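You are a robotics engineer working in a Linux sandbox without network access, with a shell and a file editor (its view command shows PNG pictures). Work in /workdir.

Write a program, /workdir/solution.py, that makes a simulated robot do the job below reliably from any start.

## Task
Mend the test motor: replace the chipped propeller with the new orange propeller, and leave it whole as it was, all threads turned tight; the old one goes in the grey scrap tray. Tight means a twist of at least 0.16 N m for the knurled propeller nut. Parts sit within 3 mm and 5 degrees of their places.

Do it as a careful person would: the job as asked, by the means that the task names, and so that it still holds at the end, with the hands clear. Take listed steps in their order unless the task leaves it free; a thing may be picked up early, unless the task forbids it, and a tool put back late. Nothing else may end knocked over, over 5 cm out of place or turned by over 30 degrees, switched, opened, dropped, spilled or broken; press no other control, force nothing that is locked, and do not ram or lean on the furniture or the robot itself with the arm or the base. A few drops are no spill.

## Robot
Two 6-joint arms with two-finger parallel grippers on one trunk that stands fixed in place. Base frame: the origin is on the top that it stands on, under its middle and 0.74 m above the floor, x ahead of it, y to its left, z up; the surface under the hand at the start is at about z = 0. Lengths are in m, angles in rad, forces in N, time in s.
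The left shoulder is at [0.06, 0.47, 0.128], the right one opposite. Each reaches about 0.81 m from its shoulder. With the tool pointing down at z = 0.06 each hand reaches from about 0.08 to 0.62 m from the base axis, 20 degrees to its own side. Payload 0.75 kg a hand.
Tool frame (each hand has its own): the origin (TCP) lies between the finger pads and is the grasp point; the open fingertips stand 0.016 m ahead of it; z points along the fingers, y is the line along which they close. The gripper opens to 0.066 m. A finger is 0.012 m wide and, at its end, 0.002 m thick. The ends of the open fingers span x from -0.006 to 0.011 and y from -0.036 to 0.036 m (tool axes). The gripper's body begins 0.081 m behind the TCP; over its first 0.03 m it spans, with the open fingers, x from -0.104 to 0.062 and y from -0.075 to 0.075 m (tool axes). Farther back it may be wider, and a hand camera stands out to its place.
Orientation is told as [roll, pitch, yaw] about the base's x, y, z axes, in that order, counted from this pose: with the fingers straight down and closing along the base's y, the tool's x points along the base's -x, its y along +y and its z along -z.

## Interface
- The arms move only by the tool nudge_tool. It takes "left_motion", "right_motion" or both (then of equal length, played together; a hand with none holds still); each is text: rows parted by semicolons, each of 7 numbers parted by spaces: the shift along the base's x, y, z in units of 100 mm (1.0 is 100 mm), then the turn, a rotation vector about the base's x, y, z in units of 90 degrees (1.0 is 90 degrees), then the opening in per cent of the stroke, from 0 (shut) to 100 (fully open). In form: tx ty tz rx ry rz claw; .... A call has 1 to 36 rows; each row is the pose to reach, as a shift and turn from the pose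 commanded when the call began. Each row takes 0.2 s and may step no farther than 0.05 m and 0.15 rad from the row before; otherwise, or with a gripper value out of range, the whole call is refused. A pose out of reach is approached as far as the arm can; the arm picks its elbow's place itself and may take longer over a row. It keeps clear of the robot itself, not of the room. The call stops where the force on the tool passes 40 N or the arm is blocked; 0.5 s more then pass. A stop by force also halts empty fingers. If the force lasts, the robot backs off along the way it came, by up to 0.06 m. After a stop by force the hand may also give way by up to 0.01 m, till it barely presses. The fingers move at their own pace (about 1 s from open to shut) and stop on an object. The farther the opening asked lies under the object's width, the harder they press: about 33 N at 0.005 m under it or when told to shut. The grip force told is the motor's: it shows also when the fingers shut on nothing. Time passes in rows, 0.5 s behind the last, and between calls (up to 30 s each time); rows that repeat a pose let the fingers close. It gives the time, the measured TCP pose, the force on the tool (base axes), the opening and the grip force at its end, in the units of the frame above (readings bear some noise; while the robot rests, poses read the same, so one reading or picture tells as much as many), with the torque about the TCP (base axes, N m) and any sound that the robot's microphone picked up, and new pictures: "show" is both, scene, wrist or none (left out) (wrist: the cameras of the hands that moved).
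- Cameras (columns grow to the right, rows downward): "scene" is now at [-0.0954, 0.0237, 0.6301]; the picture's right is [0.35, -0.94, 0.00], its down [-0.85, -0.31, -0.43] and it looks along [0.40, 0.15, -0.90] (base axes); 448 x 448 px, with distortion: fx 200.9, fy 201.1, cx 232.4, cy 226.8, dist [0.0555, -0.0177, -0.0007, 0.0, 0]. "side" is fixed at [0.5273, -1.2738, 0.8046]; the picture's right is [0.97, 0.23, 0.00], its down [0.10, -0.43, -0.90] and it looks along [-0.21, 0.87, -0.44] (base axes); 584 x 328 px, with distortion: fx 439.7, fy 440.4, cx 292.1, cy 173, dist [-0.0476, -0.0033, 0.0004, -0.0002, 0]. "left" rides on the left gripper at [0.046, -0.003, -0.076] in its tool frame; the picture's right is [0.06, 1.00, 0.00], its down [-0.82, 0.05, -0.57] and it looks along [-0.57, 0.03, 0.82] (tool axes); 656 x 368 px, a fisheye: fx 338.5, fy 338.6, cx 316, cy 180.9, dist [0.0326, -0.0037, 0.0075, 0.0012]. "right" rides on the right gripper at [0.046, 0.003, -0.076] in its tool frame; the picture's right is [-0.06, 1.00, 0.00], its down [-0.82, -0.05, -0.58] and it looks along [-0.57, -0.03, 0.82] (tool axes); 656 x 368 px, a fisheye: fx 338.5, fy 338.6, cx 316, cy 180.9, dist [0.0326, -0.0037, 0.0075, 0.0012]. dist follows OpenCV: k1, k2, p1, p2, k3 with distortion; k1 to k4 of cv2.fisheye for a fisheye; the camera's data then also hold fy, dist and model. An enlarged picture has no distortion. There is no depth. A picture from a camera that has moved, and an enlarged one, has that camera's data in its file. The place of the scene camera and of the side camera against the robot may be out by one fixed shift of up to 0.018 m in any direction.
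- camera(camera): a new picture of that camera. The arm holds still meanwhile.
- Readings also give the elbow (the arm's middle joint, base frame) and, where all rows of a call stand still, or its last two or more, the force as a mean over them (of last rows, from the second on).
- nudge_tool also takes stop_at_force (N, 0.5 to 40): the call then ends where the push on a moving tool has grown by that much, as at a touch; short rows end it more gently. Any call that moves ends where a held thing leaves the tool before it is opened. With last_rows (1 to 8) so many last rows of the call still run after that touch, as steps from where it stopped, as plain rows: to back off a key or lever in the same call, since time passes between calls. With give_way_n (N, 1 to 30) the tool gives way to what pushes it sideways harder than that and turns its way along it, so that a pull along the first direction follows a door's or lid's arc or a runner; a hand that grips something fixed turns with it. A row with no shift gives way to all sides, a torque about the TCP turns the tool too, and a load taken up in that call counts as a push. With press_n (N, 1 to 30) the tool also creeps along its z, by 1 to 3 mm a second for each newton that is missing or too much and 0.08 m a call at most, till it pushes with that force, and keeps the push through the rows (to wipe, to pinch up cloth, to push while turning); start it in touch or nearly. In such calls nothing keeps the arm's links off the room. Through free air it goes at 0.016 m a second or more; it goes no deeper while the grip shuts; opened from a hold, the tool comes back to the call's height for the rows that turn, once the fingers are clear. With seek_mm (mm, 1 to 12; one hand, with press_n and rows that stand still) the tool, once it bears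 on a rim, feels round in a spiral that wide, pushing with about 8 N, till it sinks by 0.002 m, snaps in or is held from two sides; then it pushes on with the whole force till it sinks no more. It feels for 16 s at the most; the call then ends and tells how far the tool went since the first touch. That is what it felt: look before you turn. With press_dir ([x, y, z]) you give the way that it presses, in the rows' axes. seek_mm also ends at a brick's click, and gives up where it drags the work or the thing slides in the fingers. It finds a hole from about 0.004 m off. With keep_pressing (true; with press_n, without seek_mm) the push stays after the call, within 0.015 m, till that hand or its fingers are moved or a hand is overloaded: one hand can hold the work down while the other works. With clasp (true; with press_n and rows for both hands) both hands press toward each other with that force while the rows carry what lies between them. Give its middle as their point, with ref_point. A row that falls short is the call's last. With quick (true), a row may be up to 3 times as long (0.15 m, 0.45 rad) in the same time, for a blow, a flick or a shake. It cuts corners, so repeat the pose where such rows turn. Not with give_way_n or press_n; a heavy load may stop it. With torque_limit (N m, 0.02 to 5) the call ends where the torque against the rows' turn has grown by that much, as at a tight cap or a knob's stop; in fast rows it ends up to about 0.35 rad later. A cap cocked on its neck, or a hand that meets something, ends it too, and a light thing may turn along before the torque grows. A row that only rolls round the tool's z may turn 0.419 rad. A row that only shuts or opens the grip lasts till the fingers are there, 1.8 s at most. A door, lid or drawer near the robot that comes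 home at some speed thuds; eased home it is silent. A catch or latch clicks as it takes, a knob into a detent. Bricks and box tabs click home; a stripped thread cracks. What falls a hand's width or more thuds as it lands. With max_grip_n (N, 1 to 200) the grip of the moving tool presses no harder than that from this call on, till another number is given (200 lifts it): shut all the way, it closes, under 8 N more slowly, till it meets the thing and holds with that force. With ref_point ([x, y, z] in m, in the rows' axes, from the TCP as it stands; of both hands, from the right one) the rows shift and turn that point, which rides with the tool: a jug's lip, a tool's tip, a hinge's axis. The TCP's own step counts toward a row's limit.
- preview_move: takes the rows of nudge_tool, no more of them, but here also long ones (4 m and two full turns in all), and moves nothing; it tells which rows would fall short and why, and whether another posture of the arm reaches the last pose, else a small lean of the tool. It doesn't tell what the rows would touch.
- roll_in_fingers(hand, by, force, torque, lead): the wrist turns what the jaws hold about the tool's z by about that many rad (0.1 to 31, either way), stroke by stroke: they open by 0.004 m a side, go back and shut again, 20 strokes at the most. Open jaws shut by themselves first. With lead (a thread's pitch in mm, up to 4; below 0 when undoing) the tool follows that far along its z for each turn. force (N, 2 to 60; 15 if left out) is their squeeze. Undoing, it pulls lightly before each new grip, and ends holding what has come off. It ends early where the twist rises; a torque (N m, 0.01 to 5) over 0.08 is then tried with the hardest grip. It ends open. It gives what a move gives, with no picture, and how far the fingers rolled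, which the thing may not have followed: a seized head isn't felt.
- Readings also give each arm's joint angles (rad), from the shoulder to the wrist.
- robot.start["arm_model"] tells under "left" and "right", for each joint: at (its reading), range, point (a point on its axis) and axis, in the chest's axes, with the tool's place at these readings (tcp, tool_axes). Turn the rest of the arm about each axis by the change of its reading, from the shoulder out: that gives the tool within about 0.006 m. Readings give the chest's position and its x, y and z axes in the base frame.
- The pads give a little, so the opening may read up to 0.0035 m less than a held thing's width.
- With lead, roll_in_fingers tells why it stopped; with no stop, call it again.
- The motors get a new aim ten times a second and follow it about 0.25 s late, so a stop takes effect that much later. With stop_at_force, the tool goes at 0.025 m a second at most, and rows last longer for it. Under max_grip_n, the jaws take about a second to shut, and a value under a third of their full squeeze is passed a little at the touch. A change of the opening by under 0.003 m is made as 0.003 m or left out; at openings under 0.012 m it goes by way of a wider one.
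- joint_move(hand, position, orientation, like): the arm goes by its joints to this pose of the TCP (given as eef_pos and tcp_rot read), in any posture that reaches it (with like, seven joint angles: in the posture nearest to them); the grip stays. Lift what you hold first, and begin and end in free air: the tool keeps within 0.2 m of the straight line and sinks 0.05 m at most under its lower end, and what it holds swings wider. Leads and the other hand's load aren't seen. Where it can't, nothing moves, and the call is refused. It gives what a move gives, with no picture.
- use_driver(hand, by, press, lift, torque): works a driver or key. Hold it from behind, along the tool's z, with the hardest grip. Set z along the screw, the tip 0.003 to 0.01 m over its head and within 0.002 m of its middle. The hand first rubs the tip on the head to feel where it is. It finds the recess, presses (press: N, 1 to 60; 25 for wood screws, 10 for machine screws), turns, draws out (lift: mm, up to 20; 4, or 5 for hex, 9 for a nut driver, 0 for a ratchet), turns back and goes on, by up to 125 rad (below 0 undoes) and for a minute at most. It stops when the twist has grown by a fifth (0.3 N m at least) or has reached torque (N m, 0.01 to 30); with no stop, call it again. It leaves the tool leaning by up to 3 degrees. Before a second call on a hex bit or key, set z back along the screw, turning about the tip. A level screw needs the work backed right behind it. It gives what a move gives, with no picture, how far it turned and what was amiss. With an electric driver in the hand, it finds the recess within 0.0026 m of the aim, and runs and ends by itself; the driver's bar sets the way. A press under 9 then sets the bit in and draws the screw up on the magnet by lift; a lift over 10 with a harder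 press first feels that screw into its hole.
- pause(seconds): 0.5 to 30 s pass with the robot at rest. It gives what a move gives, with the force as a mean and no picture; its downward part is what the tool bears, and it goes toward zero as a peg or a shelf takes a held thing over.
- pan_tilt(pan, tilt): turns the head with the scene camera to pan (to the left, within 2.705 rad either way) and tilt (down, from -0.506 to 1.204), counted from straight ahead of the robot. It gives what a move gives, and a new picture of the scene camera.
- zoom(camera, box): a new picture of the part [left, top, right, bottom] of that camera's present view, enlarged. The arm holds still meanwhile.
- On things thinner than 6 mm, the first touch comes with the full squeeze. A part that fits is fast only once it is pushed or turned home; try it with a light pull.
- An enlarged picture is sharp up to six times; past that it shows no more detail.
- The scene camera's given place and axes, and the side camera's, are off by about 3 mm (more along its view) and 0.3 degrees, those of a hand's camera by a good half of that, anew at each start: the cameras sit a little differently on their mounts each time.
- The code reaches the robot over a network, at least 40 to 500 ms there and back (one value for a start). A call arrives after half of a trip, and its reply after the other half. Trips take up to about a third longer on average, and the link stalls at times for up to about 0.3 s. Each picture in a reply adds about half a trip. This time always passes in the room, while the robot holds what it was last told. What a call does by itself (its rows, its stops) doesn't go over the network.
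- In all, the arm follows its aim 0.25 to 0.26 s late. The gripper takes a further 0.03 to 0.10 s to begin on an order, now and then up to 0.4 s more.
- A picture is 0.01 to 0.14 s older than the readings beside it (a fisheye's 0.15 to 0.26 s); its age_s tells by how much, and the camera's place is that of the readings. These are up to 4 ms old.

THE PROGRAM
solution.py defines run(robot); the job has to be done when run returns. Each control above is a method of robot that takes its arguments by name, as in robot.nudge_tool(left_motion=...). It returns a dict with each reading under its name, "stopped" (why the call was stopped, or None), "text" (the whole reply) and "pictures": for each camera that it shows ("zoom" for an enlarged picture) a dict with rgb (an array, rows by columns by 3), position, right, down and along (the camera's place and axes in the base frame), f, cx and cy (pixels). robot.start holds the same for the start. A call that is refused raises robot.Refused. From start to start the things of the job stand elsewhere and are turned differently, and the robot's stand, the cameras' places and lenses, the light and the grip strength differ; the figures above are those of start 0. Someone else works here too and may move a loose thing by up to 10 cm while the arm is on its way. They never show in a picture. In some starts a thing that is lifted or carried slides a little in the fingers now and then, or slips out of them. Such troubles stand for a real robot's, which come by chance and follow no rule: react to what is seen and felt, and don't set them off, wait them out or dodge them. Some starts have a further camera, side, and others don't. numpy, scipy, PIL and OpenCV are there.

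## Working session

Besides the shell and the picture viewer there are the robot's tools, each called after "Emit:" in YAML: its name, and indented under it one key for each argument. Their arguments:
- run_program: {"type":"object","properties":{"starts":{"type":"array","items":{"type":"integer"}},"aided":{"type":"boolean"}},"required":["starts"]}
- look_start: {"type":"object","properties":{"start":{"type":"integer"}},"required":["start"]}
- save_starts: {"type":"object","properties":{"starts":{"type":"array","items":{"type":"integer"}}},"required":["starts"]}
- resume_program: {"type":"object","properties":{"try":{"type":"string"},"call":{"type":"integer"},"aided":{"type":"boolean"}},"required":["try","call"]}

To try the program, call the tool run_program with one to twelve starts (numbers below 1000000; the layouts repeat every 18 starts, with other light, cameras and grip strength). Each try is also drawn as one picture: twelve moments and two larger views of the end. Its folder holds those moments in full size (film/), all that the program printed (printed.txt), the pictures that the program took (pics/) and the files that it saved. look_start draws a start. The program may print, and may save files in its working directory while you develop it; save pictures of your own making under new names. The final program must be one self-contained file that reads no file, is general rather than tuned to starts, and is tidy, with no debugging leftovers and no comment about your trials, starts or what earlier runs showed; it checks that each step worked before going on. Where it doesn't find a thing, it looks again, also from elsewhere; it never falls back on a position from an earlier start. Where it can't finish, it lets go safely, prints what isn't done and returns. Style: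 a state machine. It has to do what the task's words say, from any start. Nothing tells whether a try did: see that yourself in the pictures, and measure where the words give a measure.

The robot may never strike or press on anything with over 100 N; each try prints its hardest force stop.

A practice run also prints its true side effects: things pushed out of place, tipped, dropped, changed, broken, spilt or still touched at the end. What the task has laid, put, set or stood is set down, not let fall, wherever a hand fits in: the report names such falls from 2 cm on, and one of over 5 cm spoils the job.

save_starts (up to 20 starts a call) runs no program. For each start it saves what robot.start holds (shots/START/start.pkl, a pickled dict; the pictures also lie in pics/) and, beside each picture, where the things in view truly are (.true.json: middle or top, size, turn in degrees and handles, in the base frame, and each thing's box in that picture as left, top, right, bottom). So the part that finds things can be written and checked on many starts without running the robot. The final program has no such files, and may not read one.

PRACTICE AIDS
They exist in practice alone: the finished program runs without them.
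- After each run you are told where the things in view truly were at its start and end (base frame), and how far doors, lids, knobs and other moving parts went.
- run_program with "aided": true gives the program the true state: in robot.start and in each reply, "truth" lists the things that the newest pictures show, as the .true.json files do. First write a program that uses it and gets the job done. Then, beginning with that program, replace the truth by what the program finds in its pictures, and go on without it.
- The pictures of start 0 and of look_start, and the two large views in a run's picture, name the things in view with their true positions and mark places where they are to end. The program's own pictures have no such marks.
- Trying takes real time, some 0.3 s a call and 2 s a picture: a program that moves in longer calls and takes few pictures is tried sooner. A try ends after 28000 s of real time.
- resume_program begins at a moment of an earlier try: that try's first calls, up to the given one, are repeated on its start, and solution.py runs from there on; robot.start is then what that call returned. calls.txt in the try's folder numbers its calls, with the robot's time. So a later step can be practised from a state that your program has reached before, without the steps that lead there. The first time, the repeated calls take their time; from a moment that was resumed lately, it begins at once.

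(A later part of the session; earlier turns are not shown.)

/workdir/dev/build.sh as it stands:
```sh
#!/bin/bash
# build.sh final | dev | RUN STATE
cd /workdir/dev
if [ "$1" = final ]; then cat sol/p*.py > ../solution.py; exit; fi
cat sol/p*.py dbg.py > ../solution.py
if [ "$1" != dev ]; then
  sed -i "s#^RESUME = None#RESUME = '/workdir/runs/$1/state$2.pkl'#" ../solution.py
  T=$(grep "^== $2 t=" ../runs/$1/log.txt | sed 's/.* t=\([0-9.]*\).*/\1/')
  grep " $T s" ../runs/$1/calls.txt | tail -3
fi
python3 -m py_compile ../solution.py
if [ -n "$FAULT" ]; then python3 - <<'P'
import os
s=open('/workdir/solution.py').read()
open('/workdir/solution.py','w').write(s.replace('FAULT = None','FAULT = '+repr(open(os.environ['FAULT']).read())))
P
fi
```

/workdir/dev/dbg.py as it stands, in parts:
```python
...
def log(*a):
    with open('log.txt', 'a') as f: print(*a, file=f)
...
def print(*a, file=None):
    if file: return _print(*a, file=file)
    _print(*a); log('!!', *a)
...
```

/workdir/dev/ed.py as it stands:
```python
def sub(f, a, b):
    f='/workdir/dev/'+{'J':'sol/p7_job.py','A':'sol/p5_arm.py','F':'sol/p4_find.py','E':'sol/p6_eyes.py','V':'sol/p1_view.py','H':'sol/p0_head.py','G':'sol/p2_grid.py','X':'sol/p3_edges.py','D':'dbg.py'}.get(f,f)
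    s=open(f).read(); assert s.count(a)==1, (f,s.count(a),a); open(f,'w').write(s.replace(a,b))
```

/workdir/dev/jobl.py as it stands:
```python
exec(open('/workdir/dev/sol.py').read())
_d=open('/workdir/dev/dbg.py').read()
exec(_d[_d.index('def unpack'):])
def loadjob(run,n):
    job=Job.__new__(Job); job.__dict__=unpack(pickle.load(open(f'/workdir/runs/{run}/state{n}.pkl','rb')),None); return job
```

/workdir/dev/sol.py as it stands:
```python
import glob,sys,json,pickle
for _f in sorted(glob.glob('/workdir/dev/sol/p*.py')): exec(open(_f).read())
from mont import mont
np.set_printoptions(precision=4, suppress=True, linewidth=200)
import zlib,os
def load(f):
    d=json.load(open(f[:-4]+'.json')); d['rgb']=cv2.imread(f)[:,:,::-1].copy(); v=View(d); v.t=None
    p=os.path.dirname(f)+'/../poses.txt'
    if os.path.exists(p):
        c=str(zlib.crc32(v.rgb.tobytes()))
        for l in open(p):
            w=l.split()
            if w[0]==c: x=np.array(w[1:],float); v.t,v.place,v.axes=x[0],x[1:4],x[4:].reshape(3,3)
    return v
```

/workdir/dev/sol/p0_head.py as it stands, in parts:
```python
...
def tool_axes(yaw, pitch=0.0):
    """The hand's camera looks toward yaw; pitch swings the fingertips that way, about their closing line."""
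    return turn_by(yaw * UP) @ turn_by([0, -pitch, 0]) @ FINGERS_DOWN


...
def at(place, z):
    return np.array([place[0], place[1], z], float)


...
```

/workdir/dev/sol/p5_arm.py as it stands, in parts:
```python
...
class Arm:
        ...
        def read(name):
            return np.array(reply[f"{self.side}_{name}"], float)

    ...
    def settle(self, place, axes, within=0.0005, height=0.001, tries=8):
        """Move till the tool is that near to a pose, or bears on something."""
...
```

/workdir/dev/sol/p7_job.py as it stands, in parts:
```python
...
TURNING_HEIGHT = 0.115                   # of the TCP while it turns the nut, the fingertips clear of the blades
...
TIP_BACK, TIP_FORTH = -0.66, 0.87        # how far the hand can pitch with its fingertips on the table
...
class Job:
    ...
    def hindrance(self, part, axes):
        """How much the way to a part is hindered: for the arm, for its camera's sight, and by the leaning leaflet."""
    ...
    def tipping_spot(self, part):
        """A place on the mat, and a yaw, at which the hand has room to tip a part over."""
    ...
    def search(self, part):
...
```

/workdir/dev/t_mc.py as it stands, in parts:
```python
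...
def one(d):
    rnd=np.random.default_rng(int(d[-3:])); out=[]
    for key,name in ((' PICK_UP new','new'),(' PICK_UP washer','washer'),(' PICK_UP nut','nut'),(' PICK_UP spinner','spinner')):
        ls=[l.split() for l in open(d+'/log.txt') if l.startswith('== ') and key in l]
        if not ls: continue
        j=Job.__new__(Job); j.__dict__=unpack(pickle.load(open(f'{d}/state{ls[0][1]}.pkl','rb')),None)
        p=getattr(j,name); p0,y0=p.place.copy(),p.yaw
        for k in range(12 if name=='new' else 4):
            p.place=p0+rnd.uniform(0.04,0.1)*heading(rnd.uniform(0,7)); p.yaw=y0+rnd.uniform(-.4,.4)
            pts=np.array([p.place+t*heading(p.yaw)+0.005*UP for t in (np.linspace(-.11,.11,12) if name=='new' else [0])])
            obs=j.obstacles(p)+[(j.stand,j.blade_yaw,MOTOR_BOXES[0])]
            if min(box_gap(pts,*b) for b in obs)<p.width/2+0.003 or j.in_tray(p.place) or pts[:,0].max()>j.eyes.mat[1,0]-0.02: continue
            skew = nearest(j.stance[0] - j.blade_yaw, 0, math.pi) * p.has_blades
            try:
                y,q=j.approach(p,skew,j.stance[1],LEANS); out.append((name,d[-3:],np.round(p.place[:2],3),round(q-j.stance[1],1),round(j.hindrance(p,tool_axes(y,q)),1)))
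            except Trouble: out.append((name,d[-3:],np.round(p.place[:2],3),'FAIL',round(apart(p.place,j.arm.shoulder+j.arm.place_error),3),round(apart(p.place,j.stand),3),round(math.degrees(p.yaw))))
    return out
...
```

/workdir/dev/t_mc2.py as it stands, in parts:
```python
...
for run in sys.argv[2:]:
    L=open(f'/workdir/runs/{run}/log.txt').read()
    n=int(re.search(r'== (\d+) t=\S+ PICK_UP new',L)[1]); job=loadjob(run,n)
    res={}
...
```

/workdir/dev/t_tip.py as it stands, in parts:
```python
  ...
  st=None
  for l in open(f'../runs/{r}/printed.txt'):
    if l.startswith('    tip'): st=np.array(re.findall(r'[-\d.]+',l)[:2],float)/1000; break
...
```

```bash
cd /workdir/dev; python3 - <<'P'
from ed import sub
sub('J', '''        """Set the open fingers round the nut, their turning axis on its middle, and note how high it stands."""
''', '''        """Set the open fingers round the nut, and note how high it stands.

        A stroke draws the stand toward the fingers' turning axis, so that is set a little toward where it first stood.
        """
''')
sub('J', '''        place = at(self.stand, TURNING_HEIGHT)
        arm.settle(''', '''        self.home = self.stand if self.home is None else self.home
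        place = at(self.stand + np.clip(0.7 * (self.home - self.stand), -0.001, 0.001), TURNING_HEIGHT)
        arm.settle(''')
sub('J', "self.stand = self.blade_yaw = self.lock_sides", "self.stand = self.home = self.blade_yaw = self.lock_sides")
sub('J', "        self.surveyed = True\n", "        self.surveyed, self.home = True, None\n")
sub('D', "d.setdefault('dropped', False);", "d.setdefault('dropped', False); d.setdefault('home', None);")
P
cat > f_end.py <<'P'
def pick_up(part): raise SystemExit
job.pick_up = pick_up
P
FAULT=f_end.py ./build.sh 054_start143 35; awk 'length>120' sol/p7_job.py
```

```text
825 1043.3 s pause
```

Emit:
resume_program:
  try: "054_start143"
  call: 825
  aided: true

```text
start 143: the program ran to its end; ended at 1186 s after 87 calls; force stops 0; side effects: none; picture: runs/069_start143/film.png
truly, at the start (base frame, m): motor test stand middle [0.265, 0.255, 0.061], turned -146.0 degrees; orange propeller middle [0.412, 0.281, 0.006], turned 99.0 degrees; white spinner cone middle [0.265, 0.255, 0.115], turned -146.0 degrees; chipped propeller middle [0.273, 0.26, 0.083], turned -146.0 degrees; scrap top [0.342, 0.029, 0.004], turned -102.0 degrees; purple hard-case pack middle [0.472, -0.525, 0.028], turned -90.0 degrees; red plug middle [0.378, -0.393, 0.006], turned -90.0 degrees; white plug middle [0.374, -0.347, 0.006], turned -90.0 degrees; white lead middle [0.279, -0.295, 0.002]; white plug middle [0.374, -0.243, 0.006], turned -90.0 degrees; yellow plug middle [0.355, -0.19, 0.006], turned -90.0 degrees; yellow supply lead middle [0.316, -0.151, 0.003]; green receiver battery middle [0.358, -0.85, 0.015], turned -6.0 degrees
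truly, at the end (base frame, m): motor test stand middle [0.263, 0.256, 0.061], turned -146.0 degrees; orange propeller middle [0.264, 0.256, 0.083], turned 34.0 degrees; thick washer middle [0.263, 0.257, 0.093], turned 139.0 degrees; knurled propeller nut middle [0.263, 0.256, 0.104], turned -69.0 degrees; white spinner cone middle [0.365, 0.129, 0.024], turned -100.0 degrees; chipped propeller middle [0.348, 0.022, 0.01], turned 167.0 degrees; scrap top [0.342, 0.029, 0.004], turned -102.0 degrees; purple hard-case pack middle [0.472, -0.525, 0.028], turned -90.0 degrees; red plug middle [0.378, -0.393, 0.006], turned -90.0 degrees; white plug middle [0.374, -0.347, 0.006], turned -90.0 degrees; grey scrap tray middle [0.342, 0.029, 0.011], turned -102.0 degrees; white lead middle [0.279, -0.295, 0.002]; white plug middle [0.374, -0.243, 0.006], turned -90.0 degrees; yellow plug middle [0.355, -0.19, 0.006], turned -90.0 degrees; leaflet middle [0.617, 0.147, 0.133], turned -90.0 degrees; yellow supply lead middle [0.316, -0.151, 0.003]
```

```bash
cd /workdir/dev; R=$(ls -d ../runs/*_start143 | tail -1); echo $R; grep -E " tip |!!|STOP" $R/log.txt | cut -c1-120
```

```text
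../runs/069_start143
    tip [280.8 251.2] d [-0.7 -0.3] 0.92
    tip [281.1 251. ] d [ 0.4 -0.2] 0.86
    tip [280.7 251.5] d [-0.4  0.5] 0.82
    tip [280.6 251.3] d [-0.1 -0.2] 0.79
    tip [280.8 251.2] d [ 0.2 -0.1] 0.76
    tip [280.7 251.5] d [-0.1  0.3] 0.75
    tip [280.4 251.5] d [-0.3 -0.1] 0.76
    tip [279.8 251.7] d [-0.5  0.3] 0.75
      STOP 1159.7 nudge_tool stopped in row 17 (left hand): the torque grew by the amount asked; the commanded pose is n
    tip [279.9 251.9] d [0.1 0.1] 0.75
```

```bash
cd /workdir/dev; ./build.sh dev
```

```text
(no output)
```

Emit:
run_program:
  starts: [508,510,408,138,165,507]
  aided: true

```text
start 508: the program ran to its end; ended at 799 s after 684 calls; force stops 0; side effects: none; picture: runs/070_start508/film.png
truly, at the start (base frame, m): motor test stand middle [0.431, 0.086, 0.061], turned -88.0 degrees; orange propeller middle [0.457, 0.284, 0.006], turned -99.0 degrees; white spinner cone middle [0.431, 0.086, 0.115], turned -88.0 degrees; chipped propeller middle [0.431, 0.096, 0.083], turned -88.0 degrees; scrap top [0.287, -0.06, 0.004], turned -97.0 degrees; grey scrap tray middle [0.287, -0.06, 0.011], turned -97.0 degrees; yellow supply lead middle [0.316, -0.25, 0.003]; yellow plug middle [0.355, -0.29, 0.006], turned -90.0 degrees; leaflet middle [0.636, -0.004, 0.133], turned -87.0 degrees; white plug middle [0.375, -0.343, 0.006], turned -90.0 degrees; white lead middle [0.279, -0.395, 0.002]; white plug middle [0.375, -0.447, 0.006], turned -90.0 degrees
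truly, at the end (base frame, m): motor test stand middle [0.429, 0.089, 0.061], turned -88.0 degrees; orange propeller middle [0.429, 0.089, 0.083], turned 92.0 degrees; white spinner cone middle [0.429, 0.089, 0.115], turned -94.0 degrees; chipped propeller middle [0.298, -0.064, 0.01], turned 174.0 degrees; scrap top [0.287, -0.06, 0.004], turned -97.0 degrees; white lead middle [0.279, -0.395, 0.002]; white plug middle [0.375, -0.447, 0.006], turned -90.0 degrees; red plug middle [0.378, -0.493, 0.006], turned -90.0 degrees; white plug middle [0.375, -0.343, 0.006], turned -90.0 degrees; yellow plug middle [0.355, -0.29, 0.006], turned -90.0 degrees; yellow supply lead middle [0.316, -0.25, 0.003]; purple hard-case pack middle [0.472, -0.625, 0.028], turned -90.0 degrees
TAKE_OFF (nut): a move was stopped (stopped in row 1 (left hand): the held thing left the tool; the commanded pose is now the measured one)
The motor is mended.

start 510: the program ran to its end; ended at 824 s after 721 calls; force stops 0; side effects: none; picture: runs/070_start510/film.png
truly, at the start (base frame, m): motor test stand middle [0.289, 0.057, 0.061], turned -107.0 degrees; orange propeller middle [0.254, 0.212, 0.006], turned 178.0 degrees; white spinner cone middle [0.289, 0.057, 0.115], turned -107.0 degrees; chipped propeller middle [0.292, 0.067, 0.083], turned -107.0 degrees; scrap top [0.272, -0.092, 0.004], turned -94.0 degrees; grey scrap tray middle [0.272, -0.092, 0.011], turned -94.0 degrees; yellow supply lead middle [0.316, -0.251, 0.003]; leaflet middle [0.629, 0.174, 0.133], turned -85.0 degrees; yellow plug middle [0.355, -0.29, 0.006], turned -90.0 degrees; white plug middle [0.374, -0.343, 0.006], turned -90.0 degrees; white lead middle [0.279, -0.395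, 0.002]
truly, at the end (base frame, m): motor test stand middle [0.288, 0.058, 0.061], turned -108.0 degrees; orange propeller middle [0.289, 0.059, 0.083], turned -107.0 degrees; white spinner cone middle [0.288, 0.058, 0.115], turned -108.0 degrees; chipped propeller middle [0.269, -0.094, 0.01], turned 177.0 degrees; scrap top [0.272, -0.092, 0.004], turned -94.0 degrees; white lead middle [0.279, -0.395, 0.002]; white plug middle [0.374, -0.447, 0.006], turned -90.0 degrees; red plug middle [0.378, -0.493, 0.006], turned -90.0 degrees; white plug middle [0.374, -0.343, 0.006], turned -90.0 degrees; yellow plug middle [0.355, -0.29, 0.006], turned -90.0 degrees; yellow supply lead middle [0.316, -0.251, 0.003]; purple hard-case pack middle [0.472, -0.625, 0.028], turned -90.0 degrees; grey scrap tray middle [0.272, -0.092, 0.011], turned -94.0 degrees
PICK_UP (nut): a move was stopped (stopped in row 7 (left hand): the held thing left the tool; the commanded pose is now the measured one)
TURN_OVER (nut): a move was stopped (stopped in row 7 (left hand): the held thing left the tool; the commanded pose is now the measured one)
The motor is mended.

start 408: the program ran to its end; ended at 775 s after 569 calls; force stops 0; side effects: none; picture: runs/070_start408/film.png
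truly, at the start (base frame, m): motor test stand middle [0.375, 0.141, 0.061], turned -92.0 degrees; orange propeller middle [0.365, 0.355, 0.006], turned -48.0 degrees; white spinner cone middle [0.375, 0.141, 0.115], turned -92.0 degrees; chipped propeller middle [0.375, 0.151, 0.083], turned -92.0 degrees; scrap top [0.229, -0.085, 0.004], turned -66.0 degrees; white plug middle [0.374, -0.447, 0.006], turned -90.0 degrees; red plug middle [0.378, -0.493, 0.006], turned -90.0 degrees; white plug middle [0.374, -0.343, 0.006], turned -90.0 degrees; white lead middle [0.279, -0.395, 0.002]; purple hard-case pack middle [0.472, -0.625, 0.028], turned -90.0 degrees; yellow plug middle [0.355, -0.29, 0.006], turned -90.0 degrees; yellow supply lead middle [0.316, -0.251, 0.003]
truly, at the end (base frame, m): motor test stand middle [0.373, 0.142, 0.061], turned -92.0 degrees; orange propeller middle [0.373, 0.143, 0.083], turned 89.0 degrees; white spinner cone middle [0.373, 0.142, 0.115], turned -94.0 degrees; chipped propeller middle [0.24, -0.084, 0.01], turned -155.0 degrees; scrap top [0.229, -0.085, 0.004], turned -66.0 degrees; white plug middle [0.374, -0.447, 0.006], turned -90.0 degrees; red plug middle [0.378, -0.493, 0.006], turned -90.0 degrees; white plug middle [0.374, -0.343, 0.006], turned -90.0 degrees; white lead middle [0.279, -0.395, 0.002]; purple hard-case pack middle [0.472, -0.625, 0.028], turned -90.0 degrees; yellow plug middle [0.355, -0.29, 0.006], turned -90.0 degrees; yellow supply lead middle [0.316, -0.251, 0.003]
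The motor is mended.

start 138: the program ran to its end; ended at 971 s after 589 calls; force stops 0; side effects: none; picture: runs/070_start138/film.png
truly, at the start (base frame, m): motor test stand middle [0.375, 0.141, 0.061], turned -92.0 degrees; orange propeller middle [0.365, 0.355, 0.006], turned -48.0 degrees; white spinner cone middle [0.375, 0.141, 0.115], turned -92.0 degrees; chipped propeller middle [0.375, 0.151, 0.083], turned -92.0 degrees; scrap top [0.229, -0.085, 0.004], turned -66.0 degrees; grey scrap tray middle [0.229, -0.085, 0.011], turned -66.0 degrees; yellow supply lead middle [0.316, -0.251, 0.003]; yellow plug middle [0.355, -0.29, 0.006], turned -90.0 degrees; leaflet middle [0.629, 0.012, 0.133], turned -86.0 degrees; white plug middle [0.374, -0.343, 0.006], turned -90.0 degrees
truly, at the end (base frame, m): motor test stand middle [0.373, 0.142, 0.061], turned -92.0 degrees; orange propeller middle [0.373, 0.143, 0.083], turned 89.0 degrees; white spinner cone middle [0.373, 0.142, 0.115], turned -93.0 degrees; chipped propeller middle [0.239, -0.082, 0.01], turned -155.0 degrees; scrap top [0.229, -0.085, 0.004], turned -66.0 degrees; white lead middle [0.279, -0.395, 0.002]; white plug middle [0.374, -0.447, 0.006], turned -90.0 degrees; red plug middle [0.378, -0.493, 0.006], turned -90.0 degrees; white plug middle [0.374, -0.343, 0.006], turned -90.0 degrees; yellow plug middle [0.355, -0.29, 0.006], turned -90.0 degrees; yellow supply lead middle [0.316, -0.251, 0.003]; purple hard-case pack middle [0.472, -0.625, 0.028], turned -90.0 degrees; grey scrap tray middle [0.229, -0.085, 0.011], turned -66.0 degrees
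The motor is mended.

start 165: the program ran to its end; ended at 717 s after 580 calls; force stops 0; side effects: none; picture: runs/070_start165/film.png
truly, at the start (base frame, m): motor test stand middle [0.255, 0.153, 0.061], turned -86.0 degrees; orange propeller middle [0.361, 0.317, 0.006], turned 153.0 degrees; white spinner cone middle [0.255, 0.153, 0.115], turned -86.0 degrees; chipped propeller middle [0.254, 0.163, 0.083], turned -86.0 degrees; scrap top [0.226, -0.038, 0.004], turned -87.0 degrees; white plug middle [0.324, -0.447, 0.006], turned -90.0 degrees; red plug middle [0.328, -0.493, 0.006], turned -90.0 degrees; purple hard-case pack middle [0.422, -0.625, 0.028], turned -90.0 degrees; white plug middle [0.324, -0.343, 0.006], turned -90.0 degrees; white lead middle [0.229, -0.395, 0.002]; yellow plug middle [0.305, -0.29, 0.006], turned -90.0 degrees; yellow supply lead middle [0.266, -0.251, 0.003]
truly, at the end (base frame, m): motor test stand middle [0.252, 0.156, 0.061], turned -87.0 degrees; orange propeller middle [0.252, 0.156, 0.083], turned -87.0 degrees; white spinner cone middle [0.252, 0.156, 0.115], turned -142.0 degrees; chipped propeller middle [0.236, -0.039, 0.01], turned -178.0 degrees; scrap top [0.226, -0.038, 0.004], turned -87.0 degrees; white plug middle [0.324, -0.447, 0.006], turned -90.0 degrees; red plug middle [0.328, -0.493, 0.006], turned -90.0 degrees; purple hard-case pack middle [0.422, -0.625, 0.028], turned -90.0 degrees; white plug middle [0.324, -0.343, 0.006], turned -90.0 degrees; white lead middle [0.229, -0.395, 0.002]; yellow plug middle [0.305, -0.29, 0.006], turned -90.0 degrees; yellow supply lead middle [0.266, -0.251, 0.003]
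The motor is mended.

start 507: the program ran to its end; ended at 710 s after 567 calls; force stops 0; side effects: none; picture: runs/070_start507/film.png
truly, at the start (base frame, m): motor test stand middle [0.255, 0.153, 0.061], turned -86.0 degrees; orange propeller middle [0.361, 0.317, 0.006], turned 153.0 degrees; white spinner cone middle [0.255, 0.153, 0.115], turned -86.0 degrees; chipped propeller middle [0.254, 0.163, 0.083], turned -86.0 degrees; scrap top [0.226, -0.038, 0.004], turned -87.0 degrees; white plug middle [0.324, -0.447, 0.006], turned -90.0 degrees; red plug middle [0.328, -0.493, 0.006], turned -90.0 degrees; purple hard-case pack middle [0.422, -0.625, 0.028], turned -90.0 degrees; white plug middle [0.324, -0.343, 0.006], turned -90.0 degrees; white lead middle [0.229, -0.395, 0.002]; yellow plug middle [0.305, -0.29, 0.006], turned -90.0 degrees; yellow supply lead middle [0.266, -0.251, 0.003]
truly, at the end (base frame, m): motor test stand middle [0.255, 0.153, 0.061], turned -86.0 degrees; orange propeller middle [0.255, 0.153, 0.083], turned -87.0 degrees; white spinner cone middle [0.255, 0.153, 0.115], turned -141.0 degrees; chipped propeller middle [0.236, -0.04, 0.01], turned -177.0 degrees; scrap top [0.226, -0.038, 0.004], turned -87.0 degrees; white plug middle [0.324, -0.447, 0.006], turned -90.0 degrees; red plug middle [0.328, -0.493, 0.006], turned -90.0 degrees; purple hard-case pack middle [0.422, -0.625, 0.028], turned -90.0 degrees; white plug middle [0.324, -0.343, 0.006], turned -90.0 degrees; white lead middle [0.229, -0.395, 0.002]; yellow plug middle [0.305, -0.29, 0.006], turned -90.0 degrees; yellow supply lead middle [0.266, -0.251, 0.003]
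The motor is mended.
```

```bash
cd /workdir/dev; sed -i "s#^for f in sorted(.*#for f in sorted(glob.glob('/workdir/runs/'+sys.argv[1]+'*/log.txt')):#" t_creep.py; python3 t_creep.py 070 | cut -c1-170
```

```text
start138 R455 tot  -2.5  -0.3  U  -0.8   0.2  S  -1.9  -0.4 mount -1.3 0.2 -0.3 ax -2.7 4.2 5.1 {}
start165 R371 tot  -4.4  -0.7  U  -1.2   0.3  S  -3.2  -0.8 mount 1.9 1. -1.5 ax 1.5 -1.4 2.3 {}
start408 R455 tot  -2.9  -0.4  U  -1.1   0.3  S  -1.6  -0.4 mount 0.9 1.2 -1.9 ax -2.7 4.1 4.8 {}
start507 R371 tot  -0.4   0.1  U  -0.4   0.3  S   0.1  -0.1 mount 2.9 0.5 -0.7 ax 1.3 -1.3 2. {}
start508 R533 tot  -3.6   0.0  U  -1.5   0.3  S  -0.4  -0.1 mount -1.1 0. -1. ax -1.7 0.9 -3.2 {'TAKE_OFF nut': [-1.8, -0.2]}
start510 R471 tot  -1.6   0.3  U  -0.7   0.3  S  -1.1  -0.1 mount -0.8 -1.6 0.1 ax -1.1 -0. 1.3 {}
```

```bash
cd /workdir/dev; awk '/^== .*SCREW_ON/{f=1} /PICK_UP spinner/{f=0} f{print}' ../runs/070_start165/log.txt | grep -E "tip|settle|grip .* 0.0 |-2.85 " | cut -c1-100 | head -50
```

```text
    settle 499.3 [ 0.5 -0.9 -0.3]
    tip [270.8 149.4] d [0.1 0.2] 0.95
    tip [270.7 149.7] d [-0.   0.3] 0.86
    settle 507.3 [ 0.1  0.2 -1.1]
    grip 509.6 0.0 24.8 tcp [272.2 148.6 115.7] F [ 0.7 -0.6  0.3]
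    roll 514.6 -2.85 -2.837 T 0.04 tcp [272.3 148.4 114.8] F [ 2.8 -2.4  0.3] 24.4
    tip [270.7 149.5] d [-0.  -0.1] 0.82
    settle 521.8 [ 0.5 -0.6  0.2]
    grip 523.4 0.0 25.2 tcp [271.7 149.9 114.9] F [-1.3  5.   0. ]
    roll 528.8 -2.85 -2.834 T 0.05 tcp [270.7 149.3 114.3] F [ 2.8 -3.6  3.7] 25.2
    tip [270.5 149.9] d [-0.2  0.3] 0.8
    settle 536.0 [0.1 0.5 0.6]
    grip 537.6 0.0 25.2 tcp [272.2 149.  114.8] F [-1.7  4.5 -0.3]
    roll 542.2 -2.85 -2.834 T 0.02 tcp [272.1 148.8 113.8] F [-1.7  3.6  0.3] 25.2
    tip [270.3 149.9] d [-0.2  0. ] 0.78
    settle 550.9 [ 0.3 -0.7  0.5]
    grip 552.8 0.0 24.8 tcp [271.3 149.9 114.6] F [-2.6  2.   0. ]
    roll 556.9 -2.85 -2.837 T 0.05 tcp [270.2 149.9 114.2] F [ 0.7 -1.4  3. ] 24.8
    tip [269.8 150.3] d [-0.4  0.4] 0.78
    settle 564.4 [-0.7 -0.1  0.7]
    grip 566.0 0.0 25.2 tcp [271.2 149.2 114.1] F [ 2.6 -3.4  0. ]
    roll 569.5 -2.85 -2.839 T 0.07 tcp [271.2 149.2 113.8] F [-0.7  1.4 -0.6] 25.2
    tip [269.7 150.5] d [-0.1  0.2] 0.77
    settle 576.7 [-0.4  0.   1.1]
    grip 578.5 0.0 25.5 tcp [271.3 149.2 114. ] F [ 1.3 -1.3  4.9]
    roll 583.5 -2.85 -2.836 T 0.01 tcp [271.4 149.2 113.4] F [-0.4  0.5 -0.2] 25.5
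    tip [269.8 150.2] d [ 0.1 -0.2] 0.78
    settle 590.5 [ 0.  -0.6 -0.1]
    grip 592.4 0.0 24.8 tcp [271.3 150.2 115.3] F [-0.6  2.   0.1]
    roll 600.9 -2.85 -1.074 T -0.21 tcp [269.2 149.5 114.7] F [ 1.3 -0.5  0.3] 24.8
    tip [268.2 152. ] d [-1.6  1.8] 0.76
    settle 609.0 [0.1 0.4 0.5]
    grip 613.4 0.0 24.4 tcp [269.9 152.3 114.3] F [ 2.9 -3.7  0.2]
    settle 619.5 [0.3 1.1 0.6]
```

```bash
cd /workdir/runs; for b in 04 05 06 07; do ls -d ${b}*_start* ; done | wc -l; grep -HE "left the tool|no longer in the fingers|slipped" 0[3-7]*/printed.txt | grep -vE "^0(57|58|59|60|61|62|63|64)" | sed -E 's/a move was stopped \(stopped in row [0-9]+ \(left hand\): //; s/; the commanded.*//; s/printed.txt//' | cut -c1-110
```

```text
175
038_start2/:      STOP 924.9 nudge_tool stopped in row 1 (left hand): the held thing left the tool
038_start2/:SNAP_ON (spinner): the held thing left the tool
039_start4/:SNAP_ON (spinner): the held thing left the tool
039_start4/:SNAP_ON (spinner): the held thing left the tool
039_start4/:SNAP_ON (spinner): the held thing left the tool
039_start5/:SNAP_ON (spinner): the held thing left the tool
040_start8/:TAKE_OFF (nut): the held thing left the tool
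040_start9/:PICK_UP (nut): the held thing left the tool
042_start100/:PICK_UP (nut): the held thing left the tool
042_start108/:SET_ASIDE (nut): the held thing left the tool
043_start114/:PICK_UP (nut): the held thing left the tool
045_start123/:SET_ASIDE (nut): it is no longer in the fingers
046_start124/:SET_ASIDE (nut): it is no longer in the fingers
046_start125/:SET_ASIDE (nut): it is no longer in the fingers
046_start126/:SET_ASIDE (nut): it is no longer in the fingers
046_start127/:SET_ASIDE (nut): it is no longer in the fingers
046_start128/:SET_ASIDE (nut): it is no longer in the fingers
046_start129/:SET_ASIDE (nut): it is no longer in the fingers
046_start130/:SET_ASIDE (nut): it is no longer in the fingers
047_start123/:SET_ASIDE (nut): it is no longer in the fingers
049_start205/:PICK_UP (nut): the held thing left the tool
051_start137/:PUT_ON (washer): the held thing left the tool
051_start137/:PUT_ON (nut): the held thing left the tool
056_start303/:SET_ASIDE (nut): the held thing left the tool
056_start305/:PICK_UP (nut): the held thing left the tool
056_start305/:While getting clear: it is no longer in the fingers
056_start307/:SET_ASIDE (nut): the held thing left the tool
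065_start409/:PICK_UP (nut): the held thing left the tool
067_start509/:PICK_UP (nut): the held thing left the tool
070_start508/:TAKE_OFF (nut): the held thing left the tool
070_start510/:PICK_UP (nut): the held thing left the tool
070_start510/:TURN_OVER (nut): the held thing left the tool
```

```bash
cd /workdir/dev; cat > t_ts.py <<'P'
exec(open('jobl.py').read())
import re,time
for run in sys.argv[1:]:
    L=open(f'/workdir/runs/{run}/log.txt').read(); out=[]
    for pat in ('SET_ASIDE nut','PICK_UP nut'):
        m=re.search(r'== (\d+) t=\S+ '+pat,L)
        if not m: continue
        job=loadjob(run,int(m[1])); t=time.process_time()
        try:
            spot,yaw=job.tipping_spot(job.nut); laid=replace(job.nut,place=spot); job.nut.place=spot
            out.append((np.round(spot[:2]*1000).tolist(),round(math.degrees(yaw)),[round(job.hindrance(laid,a),1) for a in (tool_axes(yaw,TIP_FORTH),tool_axes(yaw+math.pi,TIP_BACK),tool_axes(yaw))],round(time.process_time()-t)))
        except Trouble as e: out.append(str(e))
    print(run,out,flush=True)
P
(timeout 560 python3 t_ts.py 065_start40{0,1,2,3,4,5} 055_start160 055_start161 055_start163 > mc_a.txt 2>&1 &) ; timeout 560 python3 t_ts.py 065_start4{06,07,08,09,10,11} 055_start165 054_start144 054_start146 > mc_b.txt 2>&1; sleep 15; cat mc_a.txt mc_b.txt | cut -c1-200
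```

```text
065_start400 [([325.0, 206.0], 247, [inf, inf, 4.5], 8), ([352.0, 260.0], 225, [inf, inf, 4.5], 8)]
065_start401 [([298.0, 287.0], 225, [inf, inf, 4.5], 9)]
065_start402 [([460.0, 206.0], 292, [inf, inf, 4.5], 10), ([433.0, 206.0], 292, [inf, inf, 4.5], 10)]
065_start403 [([217.0, 71.0], 315, [inf, inf, 4.5], 6), ([217.0, 71.0], 315, [inf, inf, 4.5], 6)]
065_start404 [([325.0, 287.0], 202, [inf, inf, 4.5], 8), ([325.0, 287.0], 202, [inf, inf, 4.5], 8)]
065_start405 [([325.0, 260.0], 22, [inf, inf, 4.5], 10), ([298.0, 179.0], 0, [inf, inf, 4.5], 10)]
055_start160 [([325.0, 341.0], 202, [inf, inf, 4.5], 7)]
055_start161 [([325.0, 395.0], 202, [inf, inf, 4.5], 7), ([379.0, 422.0], 112, [inf, inf, 4.5], 7)]
055_start163 [([271.0, 287.0], 225, [inf, inf, 4.5], 9), ([460.0, 206.0], 292, [inf, inf, 4.5], 10)]
065_start406 [([217.0, 152.0], 0, [inf, inf, 4.5], 7), ([217.0, 152.0], 0, [inf, inf, 4.5], 7)]
065_start407 [([325.0, 395.0], 202, [inf, inf, 4.5], 6), ([325.0, 395.0], 202, [inf, inf, 4.5], 6)]
065_start408 [([271.0, 233.0], 68, [inf, inf, 4.5], 9), ([271.0, 233.0], 68, [inf, inf, 4.5], 9)]
065_start409 [([271.0, 233.0], 68, [inf, inf, 4.5], 8), ([271.0, 341.0], 202, [inf, inf, 4.5], 8)]
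065_start410 [([325.0, 314.0], 202, [inf, inf, 4.5], 7), ([325.0, 314.0], 202, [inf, inf, 4.5], 7)]
065_start411 [([271.0, 152.0], 68, [inf, inf, 4.5], 7), ([325.0, 341.0], 202, [inf, inf, 4.5], 7)]
055_start165 [([271.0, 287.0], 225, [inf, inf, 4.5], 9), ([406.0, 206.0], 292, [inf, inf, 4.5], 9)]
054_start144 [([217.0, 179.0], 0, [inf, inf, 4.5], 8)]
054_start146 [([298.0, 314.0], 225, [inf, inf, 4.5], 10), ([298.0, 314.0], 225, [inf, inf, 4.5], 9)]
```

```bash
cd /workdir/dev; cat f_loop.py; cat lp.sh; cat f_drop.py
```

```text
import random
rnd = random.Random(int(abs(P.start['left_eef_pos'][0]) * 1e6) + 2)
WHICH = job.nut
ROUNDS = 6
n = [0]
_sa, _ns, _search = job.set_aside, job.next_step, job.search
def truth(tag):
    P.camera(camera='scene'); P.camera(camera='left')
    o = P.truth.get('knurled propeller nut' if WHICH is job.nut else 'thick washer')
    say(tag, n[0], P.t, o and (o['t'], np.round(np.array(o['centre']) * 1000, 1), round(o['yaw']), round(o['tilt'])), 'stand', np.round(job.stand * 1000))
def set_aside(part):
    if part is not WHICH or job.awkward and n[0]: return _sa(part)
    if n[0] >= ROUNDS: raise SystemExit
    n[0] += 1
    job.visits.clear()
    arm = job.arm
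    spot, _ = job.free_spot(part)
    job.travel(at(job.stand, TRAVEL_HEIGHT), *job.stance)
    way = at(spot - job.stand, 0); far = np.linalg.norm(way); d = rnd.uniform(0, 0.09)
    _f = arm.follow
    def follow(aims, *a, **k):
        k0 = min(int(d / 0.025), len(aims) - 1)
        aims = (aims + [aims[-1]] * 4)[:k0 + 5]
        arm.least_width = -1; arm.opening = 50
        return _f(aims, [0] * k0 + [50] * (len(aims) - k0))
    arm.follow = follow
    try:
        p = at(spot, TRAVEL_HEIGHT); yw = job.stance[0] + bearing(p - arm.shoulder) - bearing(job.stand - arm.shoulder); arm.go(p, arm.reaching(p, yw, job.stance[1]))
    except Trouble as t: say('FAULTMOVE', t)
    finally: del arm.follow
    arm.grip(0); P.pause(seconds=3)
    raise Trouble('DROPPED')
def search(part):
    try: return _search(part)
    finally:
        truth('AFTER_SEARCH')
        if job.visits[State.SEARCH, part] > 1 and job.lost: raise SystemExit
def next_step():
    if n[0] and not job.lost and not job.held and WHICH not in job.on_motor: return State.PICK_UP, WHICH
    return _ns()
job.set_aside, job.next_step, job.search = set_aside, next_step, search
#!/bin/bash
# lp.sh RUN [t0 t1]: short log of a drop loop
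awk '/SET_ASIDE (nut|washer)/{f=1} f' /workdir/runs/$1/log.txt | awk -v a=${2:-0} -v b=${3:-99999} '/^==/{split($3,x,"="); t=x[2]} t>=a && t<=b' | awk '/lie /{l=$0; if (p) print l; next} /likely/{p=0} /look/{p=1} {print}' | grep -E "^==|^!!|AFTER|likely \[a|approach|STOP|${4:-XXX}" | sed -E 's/\[(motor|orang|white|chipp|thick)[a-z]* \[[^]]*\] [-0-9]* [-0-9]*\] ?//g; s/array//g; s/  +/ /g' | cut -c1-170
import random, time
rnd = random.Random(int(abs(P.start['left_eef_pos'][0]) * 1e6))
_sa = job.set_aside
done = []
def set_aside(part):
    if part is job.nut and not done:
        done.append(1)
        h = rnd.uniform(0.15, 0.185)
        job.arm.go(at(job.arm.place, h), job.arm.axes, pace=0.015)
        say('DROP at', h)
        job.arm.grip(0.03)
        P.pause(seconds=3)
        job.arm.grip(0)
        job.arm.least_width = part.width - 0.004
    return _sa(part)
job.set_aside = set_aside
```

```bash
cd /workdir/dev; sed -i 's/1e6) + 2)/1e6) + 3)/; s/^ROUNDS = 6/ROUNDS = 5/' f_loop.py; FAULT=f_loop.py ./build.sh dev
```

```text
(no output)
```

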